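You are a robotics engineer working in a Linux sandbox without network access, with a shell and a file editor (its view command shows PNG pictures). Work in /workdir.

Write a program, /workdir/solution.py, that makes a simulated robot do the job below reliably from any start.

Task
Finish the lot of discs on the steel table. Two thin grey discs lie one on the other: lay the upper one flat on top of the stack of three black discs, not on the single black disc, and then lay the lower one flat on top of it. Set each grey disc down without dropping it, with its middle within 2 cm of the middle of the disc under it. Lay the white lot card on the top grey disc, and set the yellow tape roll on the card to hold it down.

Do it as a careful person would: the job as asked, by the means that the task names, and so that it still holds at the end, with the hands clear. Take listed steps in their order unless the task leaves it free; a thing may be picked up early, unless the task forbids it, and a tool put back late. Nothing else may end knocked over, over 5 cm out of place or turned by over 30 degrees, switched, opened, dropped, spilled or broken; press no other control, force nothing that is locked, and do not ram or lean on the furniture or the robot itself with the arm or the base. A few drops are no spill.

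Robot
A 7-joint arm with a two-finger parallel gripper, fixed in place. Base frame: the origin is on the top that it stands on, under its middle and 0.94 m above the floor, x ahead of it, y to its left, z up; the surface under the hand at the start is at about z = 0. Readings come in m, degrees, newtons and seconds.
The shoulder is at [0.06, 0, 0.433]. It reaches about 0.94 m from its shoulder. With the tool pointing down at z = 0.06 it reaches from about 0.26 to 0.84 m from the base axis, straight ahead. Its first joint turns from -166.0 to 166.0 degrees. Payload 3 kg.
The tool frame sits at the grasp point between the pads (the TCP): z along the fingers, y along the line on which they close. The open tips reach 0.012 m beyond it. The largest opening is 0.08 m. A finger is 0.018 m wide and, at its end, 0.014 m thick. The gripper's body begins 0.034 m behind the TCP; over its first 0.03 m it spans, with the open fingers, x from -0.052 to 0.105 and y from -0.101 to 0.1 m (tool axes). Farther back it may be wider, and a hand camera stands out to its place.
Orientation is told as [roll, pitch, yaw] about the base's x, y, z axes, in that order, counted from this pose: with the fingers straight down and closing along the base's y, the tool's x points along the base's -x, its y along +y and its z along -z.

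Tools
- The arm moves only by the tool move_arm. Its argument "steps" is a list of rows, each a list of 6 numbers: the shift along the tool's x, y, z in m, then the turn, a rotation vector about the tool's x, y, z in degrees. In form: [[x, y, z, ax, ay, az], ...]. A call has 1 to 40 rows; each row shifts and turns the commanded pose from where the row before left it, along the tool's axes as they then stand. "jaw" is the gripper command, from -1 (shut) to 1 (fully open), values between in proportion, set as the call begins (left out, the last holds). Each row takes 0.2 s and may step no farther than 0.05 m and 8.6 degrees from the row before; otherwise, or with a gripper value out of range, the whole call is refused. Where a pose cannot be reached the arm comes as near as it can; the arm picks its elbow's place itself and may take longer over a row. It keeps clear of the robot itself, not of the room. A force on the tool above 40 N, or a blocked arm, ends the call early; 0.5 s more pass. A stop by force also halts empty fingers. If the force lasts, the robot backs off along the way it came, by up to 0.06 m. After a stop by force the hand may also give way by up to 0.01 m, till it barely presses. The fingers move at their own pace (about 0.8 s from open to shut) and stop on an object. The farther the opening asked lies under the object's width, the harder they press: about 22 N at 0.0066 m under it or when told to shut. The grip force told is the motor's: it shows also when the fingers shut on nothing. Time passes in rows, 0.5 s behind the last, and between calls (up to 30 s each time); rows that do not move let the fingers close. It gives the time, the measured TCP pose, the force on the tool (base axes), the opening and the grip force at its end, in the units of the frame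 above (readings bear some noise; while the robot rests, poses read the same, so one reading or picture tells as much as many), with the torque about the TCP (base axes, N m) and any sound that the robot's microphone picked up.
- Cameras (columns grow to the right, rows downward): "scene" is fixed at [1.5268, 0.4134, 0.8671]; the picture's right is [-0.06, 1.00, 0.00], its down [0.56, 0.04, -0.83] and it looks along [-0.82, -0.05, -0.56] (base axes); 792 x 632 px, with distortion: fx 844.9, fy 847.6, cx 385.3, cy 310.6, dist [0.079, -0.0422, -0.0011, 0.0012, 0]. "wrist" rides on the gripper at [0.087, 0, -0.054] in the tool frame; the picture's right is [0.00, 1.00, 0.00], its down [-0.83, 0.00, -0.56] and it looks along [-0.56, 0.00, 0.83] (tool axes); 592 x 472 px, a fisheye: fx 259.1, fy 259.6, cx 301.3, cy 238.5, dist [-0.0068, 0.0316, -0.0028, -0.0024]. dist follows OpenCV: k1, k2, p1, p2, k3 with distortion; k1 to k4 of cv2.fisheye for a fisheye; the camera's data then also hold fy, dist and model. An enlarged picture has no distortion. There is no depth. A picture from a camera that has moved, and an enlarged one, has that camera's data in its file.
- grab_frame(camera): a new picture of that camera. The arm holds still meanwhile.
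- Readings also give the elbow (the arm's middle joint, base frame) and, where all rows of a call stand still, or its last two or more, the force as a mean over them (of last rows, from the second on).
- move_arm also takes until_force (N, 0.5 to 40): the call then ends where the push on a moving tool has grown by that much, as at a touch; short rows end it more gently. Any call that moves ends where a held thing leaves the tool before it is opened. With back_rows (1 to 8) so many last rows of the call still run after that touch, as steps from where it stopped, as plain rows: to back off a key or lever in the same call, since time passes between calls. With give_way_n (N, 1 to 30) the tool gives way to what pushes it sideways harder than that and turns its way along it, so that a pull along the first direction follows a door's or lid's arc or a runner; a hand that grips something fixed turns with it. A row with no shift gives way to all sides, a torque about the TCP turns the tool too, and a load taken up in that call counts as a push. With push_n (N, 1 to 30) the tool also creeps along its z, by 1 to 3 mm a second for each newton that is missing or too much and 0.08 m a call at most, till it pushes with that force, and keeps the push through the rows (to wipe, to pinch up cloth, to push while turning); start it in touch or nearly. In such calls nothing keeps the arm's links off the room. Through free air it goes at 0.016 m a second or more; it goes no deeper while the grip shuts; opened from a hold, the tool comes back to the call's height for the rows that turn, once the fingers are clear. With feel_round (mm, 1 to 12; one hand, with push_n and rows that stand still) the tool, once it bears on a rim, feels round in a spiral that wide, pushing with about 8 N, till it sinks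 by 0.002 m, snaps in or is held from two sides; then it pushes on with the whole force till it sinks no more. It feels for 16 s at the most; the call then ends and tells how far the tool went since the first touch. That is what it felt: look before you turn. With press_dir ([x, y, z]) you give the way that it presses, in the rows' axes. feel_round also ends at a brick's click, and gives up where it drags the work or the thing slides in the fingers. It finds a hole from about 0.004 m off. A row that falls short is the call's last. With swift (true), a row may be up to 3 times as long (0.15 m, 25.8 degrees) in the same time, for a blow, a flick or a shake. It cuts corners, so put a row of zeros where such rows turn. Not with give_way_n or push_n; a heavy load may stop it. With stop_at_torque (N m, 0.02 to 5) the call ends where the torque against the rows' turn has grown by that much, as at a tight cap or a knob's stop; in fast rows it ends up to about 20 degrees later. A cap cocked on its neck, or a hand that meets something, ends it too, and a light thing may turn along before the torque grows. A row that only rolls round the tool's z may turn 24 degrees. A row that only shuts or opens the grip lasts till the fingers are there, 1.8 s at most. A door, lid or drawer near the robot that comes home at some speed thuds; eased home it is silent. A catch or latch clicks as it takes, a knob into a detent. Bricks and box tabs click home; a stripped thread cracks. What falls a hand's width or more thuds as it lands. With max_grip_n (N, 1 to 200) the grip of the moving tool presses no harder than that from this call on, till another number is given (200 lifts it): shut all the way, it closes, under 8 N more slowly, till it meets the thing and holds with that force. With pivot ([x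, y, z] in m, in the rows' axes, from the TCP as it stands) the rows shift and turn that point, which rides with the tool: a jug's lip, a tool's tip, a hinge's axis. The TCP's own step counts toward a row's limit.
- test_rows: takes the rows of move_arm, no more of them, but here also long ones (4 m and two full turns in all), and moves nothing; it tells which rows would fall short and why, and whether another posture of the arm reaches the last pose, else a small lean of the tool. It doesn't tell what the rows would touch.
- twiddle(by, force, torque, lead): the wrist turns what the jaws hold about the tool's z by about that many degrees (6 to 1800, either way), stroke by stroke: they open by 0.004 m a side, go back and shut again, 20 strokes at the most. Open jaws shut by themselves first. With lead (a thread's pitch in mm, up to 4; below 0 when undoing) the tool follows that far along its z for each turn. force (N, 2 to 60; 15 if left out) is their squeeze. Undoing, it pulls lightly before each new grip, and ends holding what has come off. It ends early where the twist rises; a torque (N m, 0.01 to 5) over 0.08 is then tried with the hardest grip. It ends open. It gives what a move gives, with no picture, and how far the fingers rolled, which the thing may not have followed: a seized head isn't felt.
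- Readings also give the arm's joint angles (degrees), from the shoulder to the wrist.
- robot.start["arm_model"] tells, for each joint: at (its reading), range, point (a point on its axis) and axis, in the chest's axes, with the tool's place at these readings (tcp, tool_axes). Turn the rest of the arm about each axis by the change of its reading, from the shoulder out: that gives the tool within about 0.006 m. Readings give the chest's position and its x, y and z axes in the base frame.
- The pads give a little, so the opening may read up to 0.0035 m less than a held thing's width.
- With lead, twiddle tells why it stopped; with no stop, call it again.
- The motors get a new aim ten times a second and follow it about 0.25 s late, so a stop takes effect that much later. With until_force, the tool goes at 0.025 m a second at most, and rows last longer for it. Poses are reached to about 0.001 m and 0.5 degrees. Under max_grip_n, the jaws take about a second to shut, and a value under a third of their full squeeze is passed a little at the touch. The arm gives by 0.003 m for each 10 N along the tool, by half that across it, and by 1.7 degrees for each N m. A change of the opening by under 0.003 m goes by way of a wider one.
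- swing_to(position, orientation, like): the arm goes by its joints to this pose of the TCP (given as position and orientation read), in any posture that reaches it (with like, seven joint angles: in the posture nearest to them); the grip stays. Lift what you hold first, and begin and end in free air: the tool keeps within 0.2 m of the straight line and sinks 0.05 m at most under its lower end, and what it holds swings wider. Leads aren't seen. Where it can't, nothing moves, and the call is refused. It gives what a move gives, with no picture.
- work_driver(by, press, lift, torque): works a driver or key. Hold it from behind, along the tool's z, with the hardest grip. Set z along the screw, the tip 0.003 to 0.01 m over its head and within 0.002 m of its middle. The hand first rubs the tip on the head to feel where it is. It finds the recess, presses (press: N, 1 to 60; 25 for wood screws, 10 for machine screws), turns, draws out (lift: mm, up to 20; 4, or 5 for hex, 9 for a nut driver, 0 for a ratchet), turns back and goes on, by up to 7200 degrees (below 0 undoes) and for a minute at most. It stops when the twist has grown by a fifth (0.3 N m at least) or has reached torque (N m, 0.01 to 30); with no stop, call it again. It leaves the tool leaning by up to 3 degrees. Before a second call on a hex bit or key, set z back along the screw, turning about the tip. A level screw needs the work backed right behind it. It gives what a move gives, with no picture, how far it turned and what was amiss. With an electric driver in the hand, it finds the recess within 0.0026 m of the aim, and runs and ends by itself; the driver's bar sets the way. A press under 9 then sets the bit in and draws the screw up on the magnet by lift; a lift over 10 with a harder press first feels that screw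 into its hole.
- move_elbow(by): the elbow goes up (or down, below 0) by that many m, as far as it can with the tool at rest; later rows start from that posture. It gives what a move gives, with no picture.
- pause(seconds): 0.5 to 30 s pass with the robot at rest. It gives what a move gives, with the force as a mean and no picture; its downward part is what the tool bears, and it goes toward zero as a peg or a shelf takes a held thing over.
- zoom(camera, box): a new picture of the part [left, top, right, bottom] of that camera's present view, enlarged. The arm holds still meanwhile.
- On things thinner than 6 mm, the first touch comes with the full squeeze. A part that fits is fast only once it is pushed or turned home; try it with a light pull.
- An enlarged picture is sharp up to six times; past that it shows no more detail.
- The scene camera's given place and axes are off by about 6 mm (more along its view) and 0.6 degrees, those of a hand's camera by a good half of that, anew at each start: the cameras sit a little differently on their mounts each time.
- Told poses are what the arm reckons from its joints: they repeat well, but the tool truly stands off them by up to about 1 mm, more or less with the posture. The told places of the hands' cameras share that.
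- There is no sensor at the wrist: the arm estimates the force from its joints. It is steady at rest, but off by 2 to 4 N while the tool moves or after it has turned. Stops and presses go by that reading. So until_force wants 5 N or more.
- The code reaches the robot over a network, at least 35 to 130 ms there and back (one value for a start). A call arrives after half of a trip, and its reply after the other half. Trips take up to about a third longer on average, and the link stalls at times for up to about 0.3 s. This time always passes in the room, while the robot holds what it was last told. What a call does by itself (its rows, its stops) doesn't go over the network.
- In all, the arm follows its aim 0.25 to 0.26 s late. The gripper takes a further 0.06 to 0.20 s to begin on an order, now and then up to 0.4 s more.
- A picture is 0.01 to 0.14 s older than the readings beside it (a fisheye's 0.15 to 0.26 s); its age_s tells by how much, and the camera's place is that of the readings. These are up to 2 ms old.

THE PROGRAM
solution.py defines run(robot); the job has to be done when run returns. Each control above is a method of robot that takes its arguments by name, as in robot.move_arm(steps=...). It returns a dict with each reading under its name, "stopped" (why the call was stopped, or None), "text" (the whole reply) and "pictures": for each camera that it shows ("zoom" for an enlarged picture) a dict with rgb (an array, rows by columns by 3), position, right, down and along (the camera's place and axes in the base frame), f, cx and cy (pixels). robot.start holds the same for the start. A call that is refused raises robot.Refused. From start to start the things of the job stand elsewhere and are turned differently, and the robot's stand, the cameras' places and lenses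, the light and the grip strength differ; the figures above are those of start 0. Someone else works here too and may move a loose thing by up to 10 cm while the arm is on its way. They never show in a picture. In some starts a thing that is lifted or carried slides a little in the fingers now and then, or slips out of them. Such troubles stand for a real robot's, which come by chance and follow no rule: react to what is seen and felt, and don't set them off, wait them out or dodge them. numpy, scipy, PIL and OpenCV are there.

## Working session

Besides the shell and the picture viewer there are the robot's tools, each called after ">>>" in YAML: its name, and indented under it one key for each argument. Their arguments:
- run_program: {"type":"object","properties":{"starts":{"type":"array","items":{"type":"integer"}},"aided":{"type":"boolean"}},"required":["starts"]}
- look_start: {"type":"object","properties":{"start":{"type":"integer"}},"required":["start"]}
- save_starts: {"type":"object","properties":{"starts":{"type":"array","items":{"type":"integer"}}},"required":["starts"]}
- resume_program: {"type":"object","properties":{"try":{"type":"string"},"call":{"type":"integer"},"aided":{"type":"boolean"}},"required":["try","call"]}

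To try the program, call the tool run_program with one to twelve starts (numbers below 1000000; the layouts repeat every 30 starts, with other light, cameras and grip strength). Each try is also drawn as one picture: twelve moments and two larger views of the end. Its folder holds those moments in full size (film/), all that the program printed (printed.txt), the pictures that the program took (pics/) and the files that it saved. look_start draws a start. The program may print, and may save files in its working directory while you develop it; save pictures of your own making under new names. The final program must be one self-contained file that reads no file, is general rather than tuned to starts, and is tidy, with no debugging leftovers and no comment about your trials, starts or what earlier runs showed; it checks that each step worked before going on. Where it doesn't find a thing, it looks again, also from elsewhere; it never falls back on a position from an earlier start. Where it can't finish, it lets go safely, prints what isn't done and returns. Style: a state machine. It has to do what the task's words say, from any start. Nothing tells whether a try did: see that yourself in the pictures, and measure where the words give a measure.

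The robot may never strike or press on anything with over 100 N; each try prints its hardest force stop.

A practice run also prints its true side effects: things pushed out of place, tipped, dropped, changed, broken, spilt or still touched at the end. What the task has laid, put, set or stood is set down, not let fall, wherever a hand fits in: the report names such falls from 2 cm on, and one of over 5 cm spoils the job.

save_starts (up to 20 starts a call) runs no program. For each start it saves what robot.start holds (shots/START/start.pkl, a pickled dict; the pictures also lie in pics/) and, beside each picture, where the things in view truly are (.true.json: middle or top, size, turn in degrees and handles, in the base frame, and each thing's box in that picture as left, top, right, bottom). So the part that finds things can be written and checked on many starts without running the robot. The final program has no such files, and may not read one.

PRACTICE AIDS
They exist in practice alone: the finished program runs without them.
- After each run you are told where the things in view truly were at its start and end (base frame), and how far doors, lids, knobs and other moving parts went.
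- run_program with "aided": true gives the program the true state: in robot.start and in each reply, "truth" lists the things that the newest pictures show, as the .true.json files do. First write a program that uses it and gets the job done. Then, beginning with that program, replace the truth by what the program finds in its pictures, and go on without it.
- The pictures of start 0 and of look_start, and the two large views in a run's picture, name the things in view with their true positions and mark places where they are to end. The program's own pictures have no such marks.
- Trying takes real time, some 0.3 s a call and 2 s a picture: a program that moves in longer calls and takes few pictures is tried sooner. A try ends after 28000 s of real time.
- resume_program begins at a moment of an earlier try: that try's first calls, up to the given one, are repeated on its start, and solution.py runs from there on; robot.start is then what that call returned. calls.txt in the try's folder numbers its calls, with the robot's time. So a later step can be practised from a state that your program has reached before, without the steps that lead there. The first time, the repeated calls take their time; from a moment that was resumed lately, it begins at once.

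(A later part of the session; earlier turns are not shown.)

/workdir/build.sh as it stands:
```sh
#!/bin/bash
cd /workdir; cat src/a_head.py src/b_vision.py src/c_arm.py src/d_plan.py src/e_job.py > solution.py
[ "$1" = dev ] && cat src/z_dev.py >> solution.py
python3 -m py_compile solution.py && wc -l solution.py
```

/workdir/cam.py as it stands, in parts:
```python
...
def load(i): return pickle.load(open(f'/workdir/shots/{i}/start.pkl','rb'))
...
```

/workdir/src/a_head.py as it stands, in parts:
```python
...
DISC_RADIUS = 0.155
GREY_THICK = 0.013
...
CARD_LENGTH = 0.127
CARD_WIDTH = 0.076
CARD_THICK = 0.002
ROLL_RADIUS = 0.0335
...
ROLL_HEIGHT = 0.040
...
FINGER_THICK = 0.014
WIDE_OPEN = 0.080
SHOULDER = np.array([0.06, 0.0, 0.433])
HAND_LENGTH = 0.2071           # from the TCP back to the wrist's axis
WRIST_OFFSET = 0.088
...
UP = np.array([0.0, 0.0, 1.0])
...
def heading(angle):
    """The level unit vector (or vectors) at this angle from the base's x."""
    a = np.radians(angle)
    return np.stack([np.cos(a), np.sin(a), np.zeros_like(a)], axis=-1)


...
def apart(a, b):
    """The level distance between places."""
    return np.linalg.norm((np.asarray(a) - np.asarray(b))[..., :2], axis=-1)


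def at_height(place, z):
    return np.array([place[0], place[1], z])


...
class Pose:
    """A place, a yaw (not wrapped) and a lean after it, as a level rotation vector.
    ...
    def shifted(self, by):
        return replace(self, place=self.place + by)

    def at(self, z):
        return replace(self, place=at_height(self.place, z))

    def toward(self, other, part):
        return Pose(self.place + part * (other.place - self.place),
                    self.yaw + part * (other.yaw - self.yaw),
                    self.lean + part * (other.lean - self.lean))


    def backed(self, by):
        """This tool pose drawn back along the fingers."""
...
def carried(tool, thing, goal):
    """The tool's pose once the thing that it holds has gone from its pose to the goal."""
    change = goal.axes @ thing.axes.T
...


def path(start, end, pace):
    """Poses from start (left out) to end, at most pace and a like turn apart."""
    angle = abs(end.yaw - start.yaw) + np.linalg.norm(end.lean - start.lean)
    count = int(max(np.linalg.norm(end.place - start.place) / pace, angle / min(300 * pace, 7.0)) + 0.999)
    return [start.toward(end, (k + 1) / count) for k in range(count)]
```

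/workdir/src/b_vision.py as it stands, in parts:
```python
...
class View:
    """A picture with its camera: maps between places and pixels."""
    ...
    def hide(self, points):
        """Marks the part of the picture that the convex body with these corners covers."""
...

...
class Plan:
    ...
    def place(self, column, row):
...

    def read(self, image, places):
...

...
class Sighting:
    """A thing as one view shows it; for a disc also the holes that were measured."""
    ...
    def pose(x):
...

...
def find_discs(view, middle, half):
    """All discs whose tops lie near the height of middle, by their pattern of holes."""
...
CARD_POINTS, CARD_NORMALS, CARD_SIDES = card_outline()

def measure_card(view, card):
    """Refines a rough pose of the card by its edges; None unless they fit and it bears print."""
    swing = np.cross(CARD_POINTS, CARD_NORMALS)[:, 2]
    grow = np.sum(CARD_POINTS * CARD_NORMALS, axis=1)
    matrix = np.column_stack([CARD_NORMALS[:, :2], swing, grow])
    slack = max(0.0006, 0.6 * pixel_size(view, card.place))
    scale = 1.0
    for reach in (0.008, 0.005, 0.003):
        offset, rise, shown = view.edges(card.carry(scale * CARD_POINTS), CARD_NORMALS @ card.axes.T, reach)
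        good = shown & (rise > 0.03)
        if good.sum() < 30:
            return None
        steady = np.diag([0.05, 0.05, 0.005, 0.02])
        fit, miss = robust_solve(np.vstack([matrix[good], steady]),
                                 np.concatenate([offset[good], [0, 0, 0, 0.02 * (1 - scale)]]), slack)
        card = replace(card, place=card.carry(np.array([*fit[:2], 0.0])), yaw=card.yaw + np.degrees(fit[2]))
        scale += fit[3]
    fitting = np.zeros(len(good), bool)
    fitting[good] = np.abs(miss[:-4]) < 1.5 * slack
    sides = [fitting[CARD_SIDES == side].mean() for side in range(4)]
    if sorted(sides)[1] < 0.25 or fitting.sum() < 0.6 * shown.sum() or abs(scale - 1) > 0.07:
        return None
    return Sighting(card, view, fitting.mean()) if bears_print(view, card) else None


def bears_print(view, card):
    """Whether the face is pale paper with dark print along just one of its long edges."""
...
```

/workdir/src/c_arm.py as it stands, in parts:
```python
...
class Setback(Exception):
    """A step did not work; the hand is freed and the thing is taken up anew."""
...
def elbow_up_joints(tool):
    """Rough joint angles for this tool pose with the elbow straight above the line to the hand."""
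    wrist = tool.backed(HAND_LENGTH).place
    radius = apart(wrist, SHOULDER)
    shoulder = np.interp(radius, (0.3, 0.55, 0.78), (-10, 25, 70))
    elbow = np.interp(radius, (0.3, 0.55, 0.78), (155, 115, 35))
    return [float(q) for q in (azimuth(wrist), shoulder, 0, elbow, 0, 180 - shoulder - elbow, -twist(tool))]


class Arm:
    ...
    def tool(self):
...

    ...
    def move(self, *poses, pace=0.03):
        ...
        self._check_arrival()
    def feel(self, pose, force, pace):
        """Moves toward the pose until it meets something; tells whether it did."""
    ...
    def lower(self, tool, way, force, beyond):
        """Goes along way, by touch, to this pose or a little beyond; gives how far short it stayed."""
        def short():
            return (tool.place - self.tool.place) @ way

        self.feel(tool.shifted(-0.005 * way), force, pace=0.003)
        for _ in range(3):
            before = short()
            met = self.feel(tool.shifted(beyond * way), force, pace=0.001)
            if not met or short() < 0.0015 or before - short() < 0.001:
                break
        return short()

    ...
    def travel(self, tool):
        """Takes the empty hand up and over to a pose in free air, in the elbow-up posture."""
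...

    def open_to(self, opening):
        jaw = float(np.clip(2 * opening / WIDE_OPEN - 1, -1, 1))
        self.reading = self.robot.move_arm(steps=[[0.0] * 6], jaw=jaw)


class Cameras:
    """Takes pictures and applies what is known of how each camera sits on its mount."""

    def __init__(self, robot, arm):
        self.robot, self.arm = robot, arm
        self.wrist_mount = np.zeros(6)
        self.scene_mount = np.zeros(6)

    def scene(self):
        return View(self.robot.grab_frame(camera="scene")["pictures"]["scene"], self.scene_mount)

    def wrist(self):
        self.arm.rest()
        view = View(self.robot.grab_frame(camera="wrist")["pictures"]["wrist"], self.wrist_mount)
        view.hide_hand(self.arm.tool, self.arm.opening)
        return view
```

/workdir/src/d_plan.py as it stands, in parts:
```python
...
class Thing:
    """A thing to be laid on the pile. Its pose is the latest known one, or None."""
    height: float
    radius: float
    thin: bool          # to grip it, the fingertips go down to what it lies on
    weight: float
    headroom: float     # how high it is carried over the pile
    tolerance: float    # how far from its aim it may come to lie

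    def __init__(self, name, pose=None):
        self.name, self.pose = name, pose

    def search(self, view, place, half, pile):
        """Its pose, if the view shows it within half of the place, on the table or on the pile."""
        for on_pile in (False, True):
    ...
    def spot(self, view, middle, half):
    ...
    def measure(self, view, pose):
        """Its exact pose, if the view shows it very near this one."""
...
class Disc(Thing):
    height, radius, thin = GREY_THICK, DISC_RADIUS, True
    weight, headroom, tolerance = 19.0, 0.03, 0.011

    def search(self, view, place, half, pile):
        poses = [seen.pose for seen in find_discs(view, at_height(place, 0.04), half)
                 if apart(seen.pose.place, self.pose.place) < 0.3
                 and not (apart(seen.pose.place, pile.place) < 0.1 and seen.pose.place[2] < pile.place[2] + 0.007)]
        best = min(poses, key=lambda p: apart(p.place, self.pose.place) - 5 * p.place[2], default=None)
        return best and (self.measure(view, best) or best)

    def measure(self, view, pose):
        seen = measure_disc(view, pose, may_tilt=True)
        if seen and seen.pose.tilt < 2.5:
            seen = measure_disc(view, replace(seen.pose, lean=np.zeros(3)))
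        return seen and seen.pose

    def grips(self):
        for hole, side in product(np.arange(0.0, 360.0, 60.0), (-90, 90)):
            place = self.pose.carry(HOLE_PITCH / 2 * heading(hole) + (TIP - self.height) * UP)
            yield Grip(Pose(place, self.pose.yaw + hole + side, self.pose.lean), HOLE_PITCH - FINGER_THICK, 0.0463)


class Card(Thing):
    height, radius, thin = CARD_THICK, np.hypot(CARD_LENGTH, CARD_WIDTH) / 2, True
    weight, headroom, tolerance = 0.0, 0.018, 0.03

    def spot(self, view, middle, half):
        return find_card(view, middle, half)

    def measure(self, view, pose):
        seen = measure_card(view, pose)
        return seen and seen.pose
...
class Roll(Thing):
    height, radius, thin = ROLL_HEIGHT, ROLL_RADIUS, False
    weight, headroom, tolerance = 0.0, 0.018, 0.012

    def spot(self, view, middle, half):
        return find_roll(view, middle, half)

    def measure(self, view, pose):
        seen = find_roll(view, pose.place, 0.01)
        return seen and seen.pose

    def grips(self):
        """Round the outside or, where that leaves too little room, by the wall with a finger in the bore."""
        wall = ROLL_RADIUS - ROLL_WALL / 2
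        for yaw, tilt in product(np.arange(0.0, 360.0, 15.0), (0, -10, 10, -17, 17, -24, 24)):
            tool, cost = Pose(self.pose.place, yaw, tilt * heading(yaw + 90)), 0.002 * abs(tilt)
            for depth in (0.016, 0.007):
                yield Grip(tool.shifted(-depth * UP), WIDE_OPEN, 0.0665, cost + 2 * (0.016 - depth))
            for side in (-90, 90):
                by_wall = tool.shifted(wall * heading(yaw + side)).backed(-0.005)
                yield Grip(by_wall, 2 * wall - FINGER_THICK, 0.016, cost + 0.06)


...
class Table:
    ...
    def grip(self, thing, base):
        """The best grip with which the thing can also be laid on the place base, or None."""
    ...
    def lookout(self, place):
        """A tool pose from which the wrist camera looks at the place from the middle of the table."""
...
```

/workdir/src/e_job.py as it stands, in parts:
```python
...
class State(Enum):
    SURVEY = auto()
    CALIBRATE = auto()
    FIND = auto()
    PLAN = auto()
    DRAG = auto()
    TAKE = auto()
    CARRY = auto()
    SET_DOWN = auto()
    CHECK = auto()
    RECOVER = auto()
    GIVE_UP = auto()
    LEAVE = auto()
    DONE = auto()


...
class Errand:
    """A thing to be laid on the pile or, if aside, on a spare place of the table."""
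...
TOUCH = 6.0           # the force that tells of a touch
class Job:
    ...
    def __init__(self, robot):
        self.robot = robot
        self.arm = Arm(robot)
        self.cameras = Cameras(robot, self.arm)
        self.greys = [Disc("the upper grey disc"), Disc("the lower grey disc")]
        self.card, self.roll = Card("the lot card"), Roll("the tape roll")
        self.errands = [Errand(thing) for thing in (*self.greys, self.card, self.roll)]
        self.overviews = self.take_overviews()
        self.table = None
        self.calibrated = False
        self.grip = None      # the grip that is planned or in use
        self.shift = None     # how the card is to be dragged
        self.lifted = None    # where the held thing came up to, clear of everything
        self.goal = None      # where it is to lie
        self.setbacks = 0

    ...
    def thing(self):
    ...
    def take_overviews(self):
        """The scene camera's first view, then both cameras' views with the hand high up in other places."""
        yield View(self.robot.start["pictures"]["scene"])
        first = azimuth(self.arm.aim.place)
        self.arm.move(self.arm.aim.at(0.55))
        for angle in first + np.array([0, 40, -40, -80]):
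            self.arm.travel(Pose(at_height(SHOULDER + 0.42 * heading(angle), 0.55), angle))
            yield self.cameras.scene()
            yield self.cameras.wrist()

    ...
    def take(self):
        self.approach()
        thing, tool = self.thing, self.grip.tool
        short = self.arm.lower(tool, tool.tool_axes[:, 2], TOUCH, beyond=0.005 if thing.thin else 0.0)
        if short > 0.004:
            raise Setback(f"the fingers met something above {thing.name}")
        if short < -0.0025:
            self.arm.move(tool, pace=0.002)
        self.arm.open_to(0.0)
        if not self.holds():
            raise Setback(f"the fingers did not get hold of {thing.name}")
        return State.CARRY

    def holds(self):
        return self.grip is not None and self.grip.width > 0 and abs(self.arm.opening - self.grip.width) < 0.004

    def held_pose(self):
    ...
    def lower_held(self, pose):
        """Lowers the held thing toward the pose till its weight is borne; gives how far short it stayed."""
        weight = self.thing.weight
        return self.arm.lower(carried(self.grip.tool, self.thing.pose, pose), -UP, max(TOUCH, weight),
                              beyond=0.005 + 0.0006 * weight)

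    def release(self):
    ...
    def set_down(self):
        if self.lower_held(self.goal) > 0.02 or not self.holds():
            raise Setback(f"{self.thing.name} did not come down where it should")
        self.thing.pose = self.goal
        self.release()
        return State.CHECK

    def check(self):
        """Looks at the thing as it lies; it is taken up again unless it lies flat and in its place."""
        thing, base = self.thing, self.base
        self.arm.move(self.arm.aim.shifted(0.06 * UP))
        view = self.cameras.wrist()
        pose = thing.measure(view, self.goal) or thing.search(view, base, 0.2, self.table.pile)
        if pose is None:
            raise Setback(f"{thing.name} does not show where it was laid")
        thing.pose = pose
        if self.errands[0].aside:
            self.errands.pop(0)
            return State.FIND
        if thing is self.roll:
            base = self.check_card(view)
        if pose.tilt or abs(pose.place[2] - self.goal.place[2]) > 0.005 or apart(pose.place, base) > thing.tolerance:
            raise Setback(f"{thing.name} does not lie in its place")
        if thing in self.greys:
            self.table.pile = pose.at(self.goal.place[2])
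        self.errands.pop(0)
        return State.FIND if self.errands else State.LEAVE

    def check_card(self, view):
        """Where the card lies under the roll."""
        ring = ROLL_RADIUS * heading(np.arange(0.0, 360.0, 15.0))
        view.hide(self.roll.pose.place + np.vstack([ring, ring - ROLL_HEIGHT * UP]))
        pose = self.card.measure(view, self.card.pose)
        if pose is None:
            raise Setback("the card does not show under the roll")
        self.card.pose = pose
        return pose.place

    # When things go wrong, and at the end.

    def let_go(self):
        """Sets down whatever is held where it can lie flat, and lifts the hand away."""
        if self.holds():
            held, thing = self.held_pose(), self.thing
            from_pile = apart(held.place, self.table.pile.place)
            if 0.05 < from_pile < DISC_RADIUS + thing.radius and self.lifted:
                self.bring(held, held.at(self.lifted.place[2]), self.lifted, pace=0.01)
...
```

```bash
cd /workdir && cat runs/010*/log.txt | cut -c1-200 | sed -n 18,50p
python3 - <<'EOF'
import re
def sub(fn, old, new, cnt=1):
    s=open(fn).read()
    assert s.count(old)>=1, (fn, old)
    if cnt==1: assert s.count(old)==1, (fn, old, s.count(old))
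    open(fn,'w').write(s.replace(old,new))

sub('src/a_head.py','''self.lean + part * (other.lean - self.lean))


    def backed''','''self.lean + part * (other.lean - self.lean))

    def backed''')
sub('src/a_head.py','''    return [start.toward(end, (k + 1) / count) for k in range(count)]
''','''    return [start.toward(end, (k + 1) / count) for k in range(count)]

''')
sub('src/a_head.py','''WIDE_OPEN = 0.080
''','''WIDE_OPEN = 0.080
SOFT_GRIP, FULL_GRIP = 6.0, 200.0
''')

# card under the roll
sub('src/b_vision.py','''def measure_card(view, card):
    """Refines a rough pose of the card by its edges; None unless they fit and it bears print."""''',
'''def measure_card(view, card, covered=False):
    """Refines a rough pose of the card by its edges; None unless they fit and, if not covered, it bears print."""''')
sub('src/b_vision.py','''    sides = [fitting[CARD_SIDES == side].mean() for side in range(4)]
    if sorted(sides)[1] < 0.25 or fitting.sum() < 0.6 * shown.sum() or abs(scale - 1) > 0.07:
        return None
    return Sighting(card, view, fitting.mean()) if bears_print(view, card) else None
''','''    if fitting.sum() < 0.6 * shown.sum() or abs(scale - 1) > 0.07:
        return None
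    sides = sum(fitting[CARD_SIDES == side].mean() >= 0.25 for side in range(4))
    sure = sides >= 2 if covered else sides >= 3 and bears_print(view, card)
    return Sighting(card, view, fitting.mean()) if sure else None
''')
sub('src/b_vision.py','''        if good.sum() < 30:
            return None
        steady''','''        if good.sum() < (20 if covered else 30):
            return None
        steady''')

# arm
sub('src/c_arm.py','''    shoulder = np.interp(radius, (0.3, 0.55, 0.78), (-10, 25, 70))
    elbow = np.interp(radius, (0.3, 0.55, 0.78), (155, 115, 35))
''','''    radii = (0.33, 0.45, 0.6, 0.72, 0.78)
    shoulder = np.interp(radius, radii, (-12, 10, 33, 55, 72))
    elbow = np.interp(radius, radii, (165, 148, 117, 82, 58))
''')
sub('src/c_arm.py','''        self.feel(tool.shifted(-0.005 * way), force, pace=0.003)
''','''        sag = max(0.0, (self.tool.place - self.aim.place) @ way)
        self.feel(tool.shifted(-(0.005 + sag) * way), force, pace=0.003)
''')
sub('src/c_arm.py','''    def open_to(self, opening):
        jaw = float(np.clip(2 * opening / WIDE_OPEN - 1, -1, 1))
        self.reading = self.robot.move_arm(steps=[[0.0] * 6], jaw=jaw)
''','''    def open_to(self, opening, **options):
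        jaw = float(np.clip(2 * opening / WIDE_OPEN - 1, -1, 1))
        self.reading = self.robot.move_arm(steps=[[0.0] * 6], jaw=jaw, **options)
        if self.reading["stopped"]:
            self.aim = self.tool
            raise Setback(f"the fingers were stopped ({self.reading['stopped']})")

    def shut(self):
        """Closes the fingers softly on a thing, and only then squeezes."""
        for squeeze in (SOFT_GRIP, FULL_GRIP):
            self.open_to(0.0, max_grip_n=squeeze)

    def squeezes(self, width):
        return abs(self.opening - width) < 0.004 and self.reading["grasp_force"] > SOFT_GRIP / 2
''')
sub('src/c_arm.py','''        self.scene_mount = np.zeros(6)
''','')
sub('src/c_arm.py','''["scene"], self.scene_mount)''','''["scene"])''')
sub('src/c_arm.py','''"""Takes pictures and applies what is known of how each camera sits on its mount."""''','''"""Takes pictures and applies what is known of how the wrist camera sits on its mount."""''')
EOF
grep -n "search(" src/*.py tp.py
```

```text
open{'jaw': 0.3999999999999999} 73.2 [0.3245, 0.3093, 0.0265] [0.0, 0.1, 75.4] F [-0.8, 0.8, 0.7] [-0.79, 0.16, 0.79] T [0.21, -0.22, -0.2] op 0.0562 g 0.2 
--- soft 73.2 [0.3245, 0.3093, 0.0265] [0.0, 0.1, 75.4] F [-0.8, 0.8, 0.7] [-0.79, 0.16, 0.79] T [0.21, -0.22, -0.2] op 0.0562 g 0.2 
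soft{'jaw': -1, 'max_grip_n': 6} 78.8 [0.3245, 0.3093, 0.0265] [0.0, 0.0, 75.4] F [-1.1, -0.8, 1.1] [-1.37, -0.3, 0.96] T [0.34, -0.05, -0.25] op 0.0465 g 4.7 
hard{'jaw': -1, 'max_grip_n': 200} 80.0 [0.3244, 0.3093, 0.0265] [0.0, 0.0, 75.4] F [-0.9, -0.6, 2.0] [-1.05, -0.88, 0.95] T [0.41, 0.26, -0.24] op 0.0464 g 25.9 
open{'jaw': 0.3999999999999999} 81.0 [0.3244, 0.3093, 0.0265] [0.0, 0.0, 75.4] F [-0.4, -0.6, 1.0] [-0.66, -0.63, 1.01] T [0.31, -0.14, -0.23] op 0.0564 g 0.0 
--- soft 81.0 [0.3244, 0.3093, 0.0265] [0.0, 0.0, 75.4] F [-0.4, -0.6, 1.0] [-0.66, -0.63, 1.01] T [0.31, -0.14, -0.23] op 0.0564 g 0.0 
soft{'jaw': -1, 'max_grip_n': 6} 86.6 [0.3244, 0.3092, 0.0265] [0.0, 0.0, 75.4] F [-0.6, -1.3, 1.9] [-0.55, -0.92, 1.45] T [0.33, 0.0, -0.28] op 0.0465 g 4.7 
hard{'jaw': -1, 'max_grip_n': 200} 87.8 [0.3244, 0.3092, 0.0265] [0.0, 0.0, 75.3] F [-1.3, 0.2, 1.6] [-0.51, -0.81, 1.35] T [0.24, 0.43, -0.27] op 0.0464 g 26.3 
open{'jaw': 0.3999999999999999} 88.9 [0.3244, 0.3092, 0.0264] [0.0, 0.0, 75.8] F [0.1, -1.4, 1.1] [-0.09, -0.89, 1.24] T [0.36, -0.02, -0.22] op 0.0564 g 0.0 
--- soft 88.9 [0.3244, 0.3092, 0.0264] [0.0, 0.0, 75.8] F [0.1, -1.4, 1.1] [-0.09, -0.89, 1.24] T [0.36, -0.02, -0.22] op 0.0564 g 0.0 
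soft{'jaw': -1, 'max_grip_n': 6} 94.5 [0.3245, 0.3093, 0.0264] [0.0, 0.0, 75.7] F [0.7, -0.5, 0.1] [0.47, -0.93, 0.74] T [0.28, -0.18, -0.27] op 0.0465 g 5.6 
hard{'jaw': -1, 'max_grip_n': 200} 95.7 [0.3245, 0.3093, 0.0265] [-0.1, 0.0, 75.5] F [0.6, -0.4, 1.5] [0.35, -0.54, 0.51] T [0.29, 0.59, -0.2] op 0.0464 g 26.2 
open{'jaw': 0.3999999999999999} 96.7 [0.3245, 0.3093, 0.0264] [0.0, 0.0, 75.5] F [0.3, -0.7, 0.7] [0.35, -0.81, 0.77] T [0.24, 0.0, -0.14] op 0.0564 g 0.1 
--- steps 96.7 [0.3245, 0.3093, 0.0264] [0.0, 0.0, 75.5] F [0.3, -0.7, 0.7] [0.35, -0.81, 0.77] T [0.24, 0.0, -0.14] op 0.0564 g 0.1 
s{'jaw': 0.2999999999999998} 97.9 [0.3245, 0.3093, 0.0264] [0.0, 0.0, 75.5] F [0.5, -0.3, 0.8] [0.48, -0.52, 0.58] T [0.17, 0.02, -0.14] op 0.0524 g 0.1 
s{'jaw': 0.19999999999999996} 98.8 [0.3245, 0.3093, 0.0263] [0.0, 0.0, 75.5] F [0.5, -0.6, 1.2] [0.48, -0.46, 0.92] T [0.21, 0.02, -0.13] op 0.0485 g 0.0 
s{'jaw': 0.11249999999999982} 100.1 [0.3245, 0.3093, 0.0264] [-0.2, 0.0, 75.5] F [-0.6, -0.8, 0.3] [-0.22, -0.58, 1.08] T [0.18, -0.36, -0.08] op 0.0465 g 5.6 
s{'jaw': -0.050000000000000044} 105.7 [0.3245, 0.3092, 0.0264] [-0.2, 0.0, 75.4] F [-0.8, -0.6, 1.1] [-0.36, -0.84, 0.6] T [0.35, 0.4, -0.12] op 0.0464 g 23.2 
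s{'jaw': -1} 111.2 [0.3244, 0.3092, 0.0264] [-0.2, 0.0, 75.4] F [-0.7, -1.2, 0.2] [-1.06, -1.23, -0.12] T [0.43, 0.43, -0.19] op 0.0464 g 23.0 
open{'jaw': 0.3999999999999999} 112.8 [0.3245, 0.3101, 0.0262] [0.0, 0.0, 75.5] F [0.3, -1.0, -1.4] [-0.41, -1.15, -0.67] T [0.27, 0.02, -0.12] op 0.0562 g 0.1 
--- steps 112.8 [0.3245, 0.3101, 0.0262] [0.0, 0.0, 75.5] F [0.3, -1.0, -1.4] [-0.41, -1.15, -0.67] T [0.27, 0.02, -0.12] op 0.0562 g 0.1 
s{'jaw': 0.2999999999999998} 113.6 [0.3245, 0.3102, 0.0261] [0.0, 0.0, 75.5] F [-0.1, -1.0, -1.7] [0.07, -0.96, -1.4] T [0.33, -0.02, -0.13] op 0.0522 g 0.2 
s{'jaw': 0.19999999999999996} 114.6 [0.3246, 0.3098, 0.0261] [0.0, 0.0, 75.5] F [-0.5, -0.9, -1.2] [-0.32, -0.79, -1.44] T [0.21, -0.06, -0.16] op 0.0483 g 0.1 
s{'jaw': 0.11249999999999982} 115.8 [0.3247, 0.309, 0.0261] [0.0, 0.0, 75.7] F [0.2, -3.4, 0.6] [0.26, -1.96, -0.93] T [0.28, 0.09, -0.05] op 0.0465 g 6.1 
s{'jaw': -0.050000000000000044} 121.4 [0.3246, 0.3088, 0.0261] [0.0, 0.0, 75.4] F [1.4, 0.3, 0.8] [0.23, -0.96, -0.26] T [0.12, 0.71, -0.2] op 0.0464 g 25.5 
s{'jaw': -1} 127.0 [0.3246, 0.3088, 0.0261] [0.0, 0.0, 75.4] F [2.2, -1.9, -1.2] [1.75, -0.63, -0.25] T [0.04, -0.37, -0.22] op 0.0464 g 25.6 
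open{'jaw': 0.3999999999999999} 128.0 [0.3242, 0.3102, 0.0262] [0.0, 0.0, 75.4] F [2.2, -1.2, -1.3] [2.31, -1.65, -1.11] T [0.16, 0.18, -0.09] op 0.0564 g 0.0 
--- steps 128.0 [0.3242, 0.3102, 0.0262] [0.0, 0.0, 75.4] F [2.2, -1.2, -1.3] [2.31, -1.65, -1.11] T [0.16, 0.18, -0.09] op 0.0564 g 0.0 
s{'jaw': 0.2999999999999998} 128.9 [0.3248, 0.3092, 0.0261] [0.0, 0.0, 75.4] F [2.1, -1.0, -0.9] [1.98, -1.14, -1.14] T [0.13, 0.19, -0.06] op 0.0524 g 0.0 
s{'jaw': 0.19999999999999996} 129.7 [0.3248, 0.3092, 0.0261] [0.0, 0.0, 75.4] F [1.9, -1.2, -0.9] [2.13, -1.15, -1.03] T [0.15, 0.17, -0.06] op 0.0485 g 0.0 
s{'jaw': 0.11249999999999982} 131.0 [0.3248, 0.3091, 0.0261] [0.0, 0.0, 75.4] F [2.3, -2.2, -0.7] [2.26, -1.67, -0.6] T [0.24, 0.21, -0.09] op 0.0465 g 5.1 
s{'jaw': -0.050000000000000044} 136.5 [0.3245, 0.3093, 0.0261] [0.0, 0.0, 75.2] F [3.5, -5.8, 0.5] [2.46, -4.25, 0.01] T [0.15, -0.45, -0.18] op 0.0464 g 20.9 
s{'jaw': -1} 142.1 [0.3245, 0.3093, 0.0261] [0.0, 0.0, 75.3] F [0.0, -4.1, 1.4] [-0.13, -4.12, 2.29] T [0.08, -0.41, -0.26] op 0.0464 g 26.2 
src/d_plan.py:26:    def search(self, view, place, half, pile):
src/d_plan.py:50:    def search(self, view, place, half, pile):
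src/e_job.py:106:                    thing.pose = thing.search(view, middle, half, self.table.pile)
src/e_job.py:142:        hint = thing.search(self.cameras.scene(), table.middle, 0.6, table.pile)
src/e_job.py:155:            pose = thing.search(view, place, 0.25, self.table.pile)
src/e_job.py:165:            self.roll.pose = self.roll.search(view, self.thing.pose.place, 0.3, self.table.pile) or self.roll.pose
src/e_job.py:278:        pose = thing.measure(view, self.goal) or thing.search(view, base, 0.2, self.table.pile)
```

```bash
cd /workdir && cat > ed.py <<'EOF'
def sub(fn, old, new):
    s=open(fn).read()
    assert s.count(old)==1, (fn, old, s.count(old))
    open(fn,'w').write(s.replace(old,new))
EOF
python3 - <<'EOF'
from ed import sub
D='src/d_plan.py'; E='src/e_job.py'
sub(D,'''    def search(self, view, place, half, pile):
        """Its pose, if the view shows it within half of the place, on the table or on the pile."""
        for on_pile in (False, True):
            seen = self.spot(view, at_height(place, on_pile * pile.place[2] + self.height), half)
            if seen and (apart(seen.pose.place, pile.place) < DISC_RADIUS) == on_pile:
''','''    def search(self, view, place, half, table):
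        """Its pose, if the view shows it within half of the place, on the table or on the pile."""
        pile = table.pile.place
        for on_pile in (False, True):
            seen = self.spot(view, at_height(place, on_pile * pile[2] + self.height), half)
            if seen and (apart(seen.pose.place, pile) < DISC_RADIUS) == on_pile:
''')
sub(D,'''    def search(self, view, place, half, pile):
        poses = [seen.pose for seen in find_discs(view, at_height(place, 0.04), half)
                 if apart(seen.pose.place, self.pose.place) < 0.3
                 and not (apart(seen.pose.place, pile.place) < 0.1 and seen.pose.place[2] < pile.place[2] + 0.007)]
''','''    def search(self, view, place, half, table):
        """Of the discs round the middle of the table that are not part of the pile, the nearest and highest."""
        pile = table.pile.place
        poses = [seen.pose for seen in find_discs(view, at_height(place, 0.04), half)
                 if apart(seen.pose.place, table.middle) < 0.42
                 and not (apart(seen.pose.place, pile) < 0.1 and seen.pose.place[2] < pile[2] + 0.007)]
''')
sub(E,'thing.search(view, middle, half, self.table.pile)','thing.search(view, middle, half, self.table)')
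sub(E,'0.6, table.pile)','0.6, table)')
sub(E,'thing.search(view, place, 0.25, self.table.pile)','thing.search(view, place, 0.25, self.table)')
sub(E,'0.3, self.table.pile) or','0.3, self.table) or')
sub(E,'base, 0.2, self.table.pile)','base, 0.2, self.table)')
sub(E,'''        if short < -0.0025:
            self.arm.move(tool, pace=0.002)
        self.arm.open_to(0.0)
''','''        touched = self.arm.tool if short > -0.0025 else tool
        self.arm.move(touched.backed(thing.tip_room), pace=0.002)
        self.arm.shut()
''')
sub(E,'''        return self.grip is not None and self.grip.width > 0 and abs(self.arm.opening - self.grip.width) < 0.004
''','''        return self.grip is not None and self.grip.width > 0 and self.arm.squeezes(self.grip.width)
''')
sub(E,'''        weight = self.thing.weight
        return self.arm.lower(carried(self.grip.tool, self.thing.pose, pose), -UP, max(TOUCH, weight),
                              beyond=0.005 + 0.0006 * weight)
''','''        return self.arm.lower(carried(self.grip.tool, self.thing.pose, pose), -UP,
                              max(TOUCH, 0.8 * self.thing.weight), beyond=0.006)
''')
sub(E,'''        self.grip = None

    def set_down''','''        self.grip = self.lifted = None

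    def set_down''')
sub(E,'''            self.release()
        self.lifted = None
''','''            self.release()
''')
sub(E,'''        pose = self.card.measure(view, self.card.pose)
        if pose is None:
            raise Setback("the card does not show under the roll")
        self.card.pose = pose
        return pose.place
''','''        seen = measure_card(view, self.card.pose, covered=True)
        if seen is None:
            raise Setback("the card does not show under the roll")
        self.card.pose = seen.pose
        return seen.pose.place
''')
sub(D,'''    weight: float
''','''    tip_room: float     # and come up again by this much before they shut
    weight: float
''')
sub(D,'height, radius, thin = GREY_THICK, DISC_RADIUS, True','height, radius, thin, tip_room = GREY_THICK, DISC_RADIUS, True, 0.001')
sub(D,'height, radius, thin = CARD_THICK, np.hypot(CARD_LENGTH, CARD_WIDTH) / 2, True','height, radius, thin, tip_room = CARD_THICK, np.hypot(CARD_LENGTH, CARD_WIDTH) / 2, True, 0.0')
sub(D,'height, radius, thin = ROLL_HEIGHT, ROLL_RADIUS, False','height, radius, thin, tip_room = ROLL_HEIGHT, ROLL_RADIUS, False, 0.0')
EOF
cat > tc.py <<'EOF'
exec(open('src/a_head.py').read()+open('src/b_vision.py').read())
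import json,sys
from PIL import Image
def pic(fn):
    j=json.load(open(fn[:-4]+'.json')); j['rgb']=np.array(Image.open(fn).convert('RGB')); return j
if __name__=='__main__':
  for n in (135,138,144,159,162):
    p=pic(f'runs/008_start2/pics/{n}_wrist.png')
    v=View(p,np.array([-0.00262,-0.00062,-0.00091,0.03,0.67,-0.5]))
    ring = ROLL_RADIUS * heading(np.arange(0.0, 360.0, 15.0))
    v.hide(np.array([0.7165,0.2872,0.128]) + np.vstack([ring, ring - ROLL_HEIGHT * UP]))
    for off in ([0,0,0],[0.004,0.003,0],[0.02,0.0,0],[0,0.03,0]):
        s=measure_card(v,Pose(np.array([0.7167,0.2875,0.088])+off,53.4),covered=True)
        print(n,off,s and (np.round(s.pose.place*1000,1),round(s.pose.yaw,1),round(s.score,2)))
EOF
python3 tc.py
```

```text
135 [0, 0, 0] (array([716.5, 287.5,  88. ]), np.float64(53.7), np.float64(0.5))
135 [0.004, 0.003, 0] (array([716.5, 287.3,  88. ]), np.float64(53.5), np.float64(0.5))
135 [0.02, 0.0, 0] None
135 [0, 0.03, 0] None
138 [0, 0, 0] (array([717.1, 288. ,  88. ]), np.float64(53.5), np.float64(0.57))
138 [0.004, 0.003, 0] (array([717.1, 288. ,  88. ]), np.float64(53.5), np.float64(0.57))
138 [0.02, 0.0, 0] None
138 [0, 0.03, 0] None
144 [0, 0, 0] (array([716.2, 287.7,  88. ]), np.float64(53.5), np.float64(0.65))
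144 [0.004, 0.003, 0] (array([716.2, 287.7,  88. ]), np.float64(53.5), np.float64(0.65))
144 [0.02, 0.0, 0] None
144 [0, 0.03, 0] None
159 [0, 0, 0] (array([716.8, 287.9,  88. ]), np.float64(53.4), np.float64(0.56))
159 [0.004, 0.003, 0] (array([716.8, 287.9,  88. ]), np.float64(53.3), np.float64(0.56))
159 [0.02, 0.0, 0] None
159 [0, 0.03, 0] None
162 [0, 0, 0] (array([717.2, 288.2,  88. ]), np.float64(53.5), np.float64(0.57))
162 [0.004, 0.003, 0] (array([717.2, 288.2,  88. ]), np.float64(53.5), np.float64(0.58))
162 [0.02, 0.0, 0] None
162 [0, 0.03, 0] None
```

```bash
cd /workdir && python3 - <<'EOF'
from ed import sub
E='src/e_job.py'
s=open(E).read()
a=s.index('    def check(self):'); b=s.index('    # When things go wrong')
s=s[:a]+'''    def looks_at(self, place):
        """Views of the place: from where the hand is, then from the middle of the table."""
        yield self.cameras.wrist()
        self.arm.travel(self.table.lookout(place))
        yield self.cameras.wrist()

    def check(self):
        """Looks at the thing as it lies; it is taken up again unless it lies flat and in its place."""
        errand, thing, goal = self.errands[0], self.thing, self.goal
        self.arm.move(self.arm.aim.shifted(0.06 * UP))
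        for view in self.looks_at(goal.place):
            pose = thing.measure(view, goal) or thing.search(view, goal.place, 0.2, self.table)
            if pose is None:
                continue
            thing.pose = pose
            if errand.aside or (not pose.tilt and abs(pose.place[2] - goal.place[2]) < 0.005
                                and apart(pose.place, self.base) < thing.tolerance):
                if thing in self.greys:
                    self.table.pile = pose.at(goal.place[2])
                self.errands.pop(0)
                return State.FIND if self.errands else State.INSPECT
        raise Setback(f"{thing.name} does not lie in its place")

    def inspect(self):
        """Makes sure that the card still lies under the roll; if not, both are laid anew."""
        ring = ROLL_RADIUS * heading(np.arange(0.0, 360.0, 15.0))
        for view in self.looks_at(self.roll.pose.place):
            view.hide(self.roll.pose.place + np.vstack([ring, ring - ROLL_HEIGHT * UP]))
            if measure_card(view, self.card.pose, covered=True):
                return State.LEAVE
        self.errands = [Errand(self.roll, aside=True), Errand(self.card), Errand(self.roll)]
        raise Setback("the card does not show under the roll")

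'''+s[b:]
s=s.replace('''    CHECK = auto()
''','''    CHECK = auto()
    INSPECT = auto()
''')
open(E,'w').write(s)
EOF
./build.sh dev
```

```text
1346 solution.py
```

>>> run_program:
  starts: [1,7,9,11,12,28]
  aided: true

```text
start 1: the program ran to its end; ended at 323 s after 177 calls; force stops 0; side effects: none; picture: runs/011_start1/film.png
truly, at the start (base frame, m): thin grey disc middle [0.48, 0.02, 0.02], turned -180.0 degrees; black disc middle [0.805, -0.3, 0.05], turned -170.0 degrees; thin grey disc middle [0.47, -0.04, 0.007], turned 180.0 degrees; index card middle [0.919, 0.061, 0.001], turned -72.0 degrees; tape roll middle [0.815, -0.044, 0.02], turned 178.0 degrees; marker quill middle [0.395, -0.4, 0.223], slid to -0.0 (shut 0.0, open 0.055); marker head middle [0.268, -0.4, 0.304], turned to 0.0 degrees (shut -100.0, open 100.0); air valve middle [0.61, -0.5, 0.023], turned -160.0 degrees; black disc middle [0.804, -0.302, 0.03], turned -170.0 degrees; black disc middle [0.805, -0.297, 0.01], turned -172.0 degrees
truly, at the end (base frame, m): thin grey disc middle [0.805, -0.299, 0.067], turned 38.0 degrees; black disc middle [0.805, -0.3, 0.05], turned -170.0 degrees; thin grey disc middle [0.805, -0.299, 0.08], turned -142.0 degrees; index card middle [0.779, -0.291, 0.087], turned -96.0 degrees; tape roll middle [0.778, -0.29, 0.108], turned 153.0 degrees; marker quill middle [0.395, -0.4, 0.223], slid to -0.0 (shut 0.0, open 0.055); marker head middle [0.268, -0.4, 0.304], turned to 0.0 degrees (shut -100.0, open 100.0); black disc middle [0.804, -0.302, 0.03], turned -170.0 degrees; black disc middle [0.805, -0.297, 0.01], turned -172.0 degrees
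truly, parts that move: marker quill slides from 0 (shut) to 55 (open) mm: -0 at the start, -0 to -0 on the way, -0 at the end; marker head turns from -100 (shut) to 100 (open) degrees: 0 at the start, 0 to 0 on the way, 0 at the end
The lot is finished.

start 7: the program ran to its end; ended at 207 s after 122 calls; force stops 0; side effects: none; picture: runs/011_start7/film.png
truly, at the start (base frame, m): thin grey disc middle [0.29, 0.318, 0.02], turned -135.0 degrees; black disc middle [0.746, 0.322, 0.05], turned -125.0 degrees; thin grey disc middle [0.325, 0.269, 0.007], turned -135.0 degrees; index card middle [0.544, 0.579, 0.001], turned -2.0 degrees; tape roll middle [0.503, 0.424, 0.02], turned -139.0 degrees; marker quill middle [0.527, -0.039, 0.223], slid to -0.0 (shut 0.0, open 0.055); marker head middle [0.437, -0.129, 0.304], turned to 0.0 degrees (shut -100.0, open 100.0)
truly, at the end (base frame, m): thin grey disc middle [0.747, 0.321, 0.067], turned 175.0 degrees; black disc middle [0.746, 0.322, 0.05], turned -125.0 degrees; thin grey disc middle [0.747, 0.321, 0.08], turned -155.0 degrees; index card middle [0.748, 0.321, 0.087], turned -35.0 degrees; tape roll middle [0.748, 0.322, 0.108], turned -160.0 degrees; marker quill middle [0.527, -0.039, 0.223], slid to -0.0 (shut 0.0, open 0.055); black disc middle [0.746, 0.319, 0.03], turned -125.0 degrees; black disc middle [0.744, 0.324, 0.01], turned -127.0 degrees; marker head middle [0.437, -0.129, 0.304], turned to 0.0 degrees (shut -100.0, open 100.0)
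truly, parts that move: marker quill slides from 0 (shut) to 55 (open) mm: -0 at the start, -0 to -0 on the way, -0 at the end; marker head turns from -100 (shut) to 100 (open) degrees: 0 at the start, 0 to 0 on the way, 0 at the end
The lot is finished.

start 9: the program ran to its end; ended at 203 s after 123 calls; force stops 0; side effects: none; picture: runs/011_start9/film.png
truly, at the start (base frame, m): thin grey disc middle [0.254, 0.283, 0.02], turned -135.0 degrees; black disc middle [0.711, 0.287, 0.05], turned -125.0 degrees; thin grey disc middle [0.29, 0.233, 0.007], turned -135.0 degrees; index card middle [0.403, 0.477, 0.001], turned -26.0 degrees; tape roll middle [0.481, 0.34, 0.02], turned -135.0 degrees
truly, at the end (base frame, m): thin grey disc middle [0.712, 0.286, 0.067], turned -156.0 degrees; black disc middle [0.711, 0.287, 0.05], turned -125.0 degrees; thin grey disc middle [0.715, 0.286, 0.08], turned -156.0 degrees; index card middle [0.716, 0.285, 0.087], turned -52.0 degrees; tape roll middle [0.715, 0.286, 0.108], turned -156.0 degrees; marker quill middle [0.491, -0.074, 0.223], slid to -0.0 (shut 0.0, open 0.055); black disc middle [0.711, 0.284, 0.03], turned -125.0 degrees; black disc middle [0.708, 0.288, 0.01], turned -127.0 degrees; marker head middle [0.402, -0.164, 0.304], turned to 0.0 degrees (shut -100.0, open 100.0); marker pilot tube middle [0.426, -0.14, 0.45]
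truly, parts that move: marker quill slides from 0 (shut) to 55 (open) mm: -0 at the start, -0 to -0 on the way, -0 at the end; marker head turns from -100 (shut) to 100 (open) degrees: 0 at the start, 0 to 0 on the way, 0 at the end
The lot is finished.

start 11: the program ran to its end; ended at 232 s after 136 calls; force stops 0; side effects: none; picture: runs/011_start11/film.png
truly, at the start (base frame, m): thin grey disc middle [0.29, 0.318, 0.02], turned -135.0 degrees; black disc middle [0.746, 0.322, 0.05], turned -125.0 degrees; thin grey disc middle [0.325, 0.269, 0.007], turned -135.0 degrees; index card middle [0.597, 0.623, 0.001], turned 9.0 degrees; tape roll middle [0.576, 0.165, 0.02], turned 129.0 degrees; marker quill middle [0.527, -0.039, 0.223], slid to -0.0 (shut 0.0, open 0.055); air valve middle [0.75, 0.043, 0.023], turned -115.0 degrees; marker head middle [0.437, -0.129, 0.304], turned to 0.0 degrees (shut -100.0, open 100.0); marker pilot tube middle [0.461, -0.104, 0.45]; black disc middle [0.746, 0.319, 0.03], turned -125.0 degrees; black disc middle [0.744, 0.324, 0.01], turned -127.0 degrees; air hose middle [0.741, -0.273, 0.007]; black disc middle [1.004, 0.071, 0.01], turned -105.0 degrees; solenoid valve middle [0.67, -0.306, 0.025], turned -125.0 degrees
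truly, at the end (base frame, m): thin grey disc middle [0.748, 0.32, 0.067], turned 175.0 degrees; black disc middle [0.746, 0.322, 0.05], turned -125.0 degrees; thin grey disc middle [0.747, 0.322, 0.08], turned -156.0 degrees; index card middle [0.746, 0.323, 0.087], turned -21.0 degrees; tape roll middle [0.746, 0.321, 0.108], turned 139.0 degrees; marker quill middle [0.527, -0.039, 0.223], slid to -0.0 (shut 0.0, open 0.055); black disc middle [0.746, 0.319, 0.03], turned -125.0 degrees; black disc middle [0.744, 0.324, 0.01], turned -127.0 degrees; marker head middle [0.437, -0.129, 0.304], turned to 0.0 degrees (shut -100.0, open 100.0)
truly, parts that move: marker quill slides from 0 (shut) to 55 (open) mm: -0 at the start, -0 to -0 on the way, -0 at the end; marker head turns from -100 (shut) to 100 (open) degrees: 0 at the start, 0 to 0 on the way, 0 at the end
The lot is finished.

start 12: the program ran to its end; ended at 310 s after 178 calls; force stops 1, the hardest at 40 N; side effects: none; picture: runs/011_start12/film.png
truly, at the start (base frame, m): thin grey disc middle [0.325, 0.354, 0.02], turned -135.0 degrees; black disc middle [0.781, 0.357, 0.05], turned -125.0 degrees; thin grey disc middle [0.361, 0.304, 0.007], turned -135.0 degrees; index card middle [0.6, 0.66, 0.001], turned 117.0 degrees; tape roll middle [0.53, 0.564, 0.02], turned 48.0 degrees; marker quill middle [0.562, -0.003, 0.223], slid to -0.0 (shut 0.0, open 0.055); black disc middle [0.782, 0.355, 0.03], turned -125.0 degrees; black disc middle [0.779, 0.359, 0.01], turned -127.0 degrees
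truly, at the end (base frame, m): thin grey disc middle [0.782, 0.358, 0.067], turned 86.0 degrees; black disc middle [0.781, 0.357, 0.05], turned -125.0 degrees; thin grey disc middle [0.781, 0.359, 0.08], turned 26.0 degrees; index card middle [0.752, 0.345, 0.087], turned 56.0 degrees; tape roll middle [0.753, 0.346, 0.108], turned 32.0 degrees; marker quill middle [0.562, -0.003, 0.223], slid to -0.0 (shut 0.0, open 0.055); black disc middle [0.782, 0.355, 0.03], turned -125.0 degrees; black disc middle [0.779, 0.359, 0.01], turned -127.0 degrees
truly, parts that move: marker quill slides from 0 (shut) to 55 (open) mm: -0 at the start, -0 to -0 on the way, -0 at the end; marker head turns from -100 (shut) to 100 (open) degrees: 0 at the start, 0 to 0 on the way, 0 at the end
TAKE: the fingers met something above the upper grey disc
The lot is finished.

start 28: the program ran to its end; ended at 204 s after 121 calls; force stops 1, the hardest at 40 N; side effects: none; picture: runs/011_start28/film.png
truly, at the start (base frame, m): thin grey disc middle [0.29, 0.318, 0.02], turned -135.0 degrees; black disc middle [0.746, 0.322, 0.05], turned -125.0 degrees; thin grey disc middle [0.325, 0.269, 0.007], turned -135.0 degrees; index card middle [0.449, 0.562, 0.001], turned -143.0 degrees; tape roll middle [0.649, 0.554, 0.02], turned 130.0 degrees; marker quill middle [0.527, -0.039, 0.223], slid to -0.0 (shut 0.0, open 0.055); air valve middle [0.75, 0.042, 0.023], turned -115.0 degrees; marker head middle [0.437, -0.129, 0.304], turned to 0.0 degrees (shut -100.0, open 100.0); black disc middle [0.746, 0.319, 0.03], turned -125.0 degrees; black disc middle [0.744, 0.324, 0.01], turned -127.0 degrees; black disc middle [1.004, 0.071, 0.01], turned -105.0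 degrees
truly, at the end (base frame, m): thin grey disc middle [0.747, 0.322, 0.067], turned 175.0 degrees; black disc middle [0.746, 0.322, 0.05], turned -125.0 degrees; thin grey disc middle [0.748, 0.323, 0.08], turned -66.0 degrees; index card middle [0.748, 0.321, 0.087], turned -171.0 degrees; tape roll middle [0.75, 0.323, 0.108], turned 113.0 degrees; marker quill middle [0.527, -0.039, 0.223], slid to -0.0 (shut 0.0, open 0.055); black disc middle [0.746, 0.319, 0.03], turned -125.0 degrees; black disc middle [0.744, 0.324, 0.01], turned -127.0 degrees
truly, parts that move: marker quill slides from 0 (shut) to 55 (open) mm: -0 at the start, -0 to -0 on the way, -0 at the end; marker head turns from -100 (shut) to 100 (open) degrees: 0 at the start, 0 to 0 on the way, 0 at the end
The lot is finished.
```

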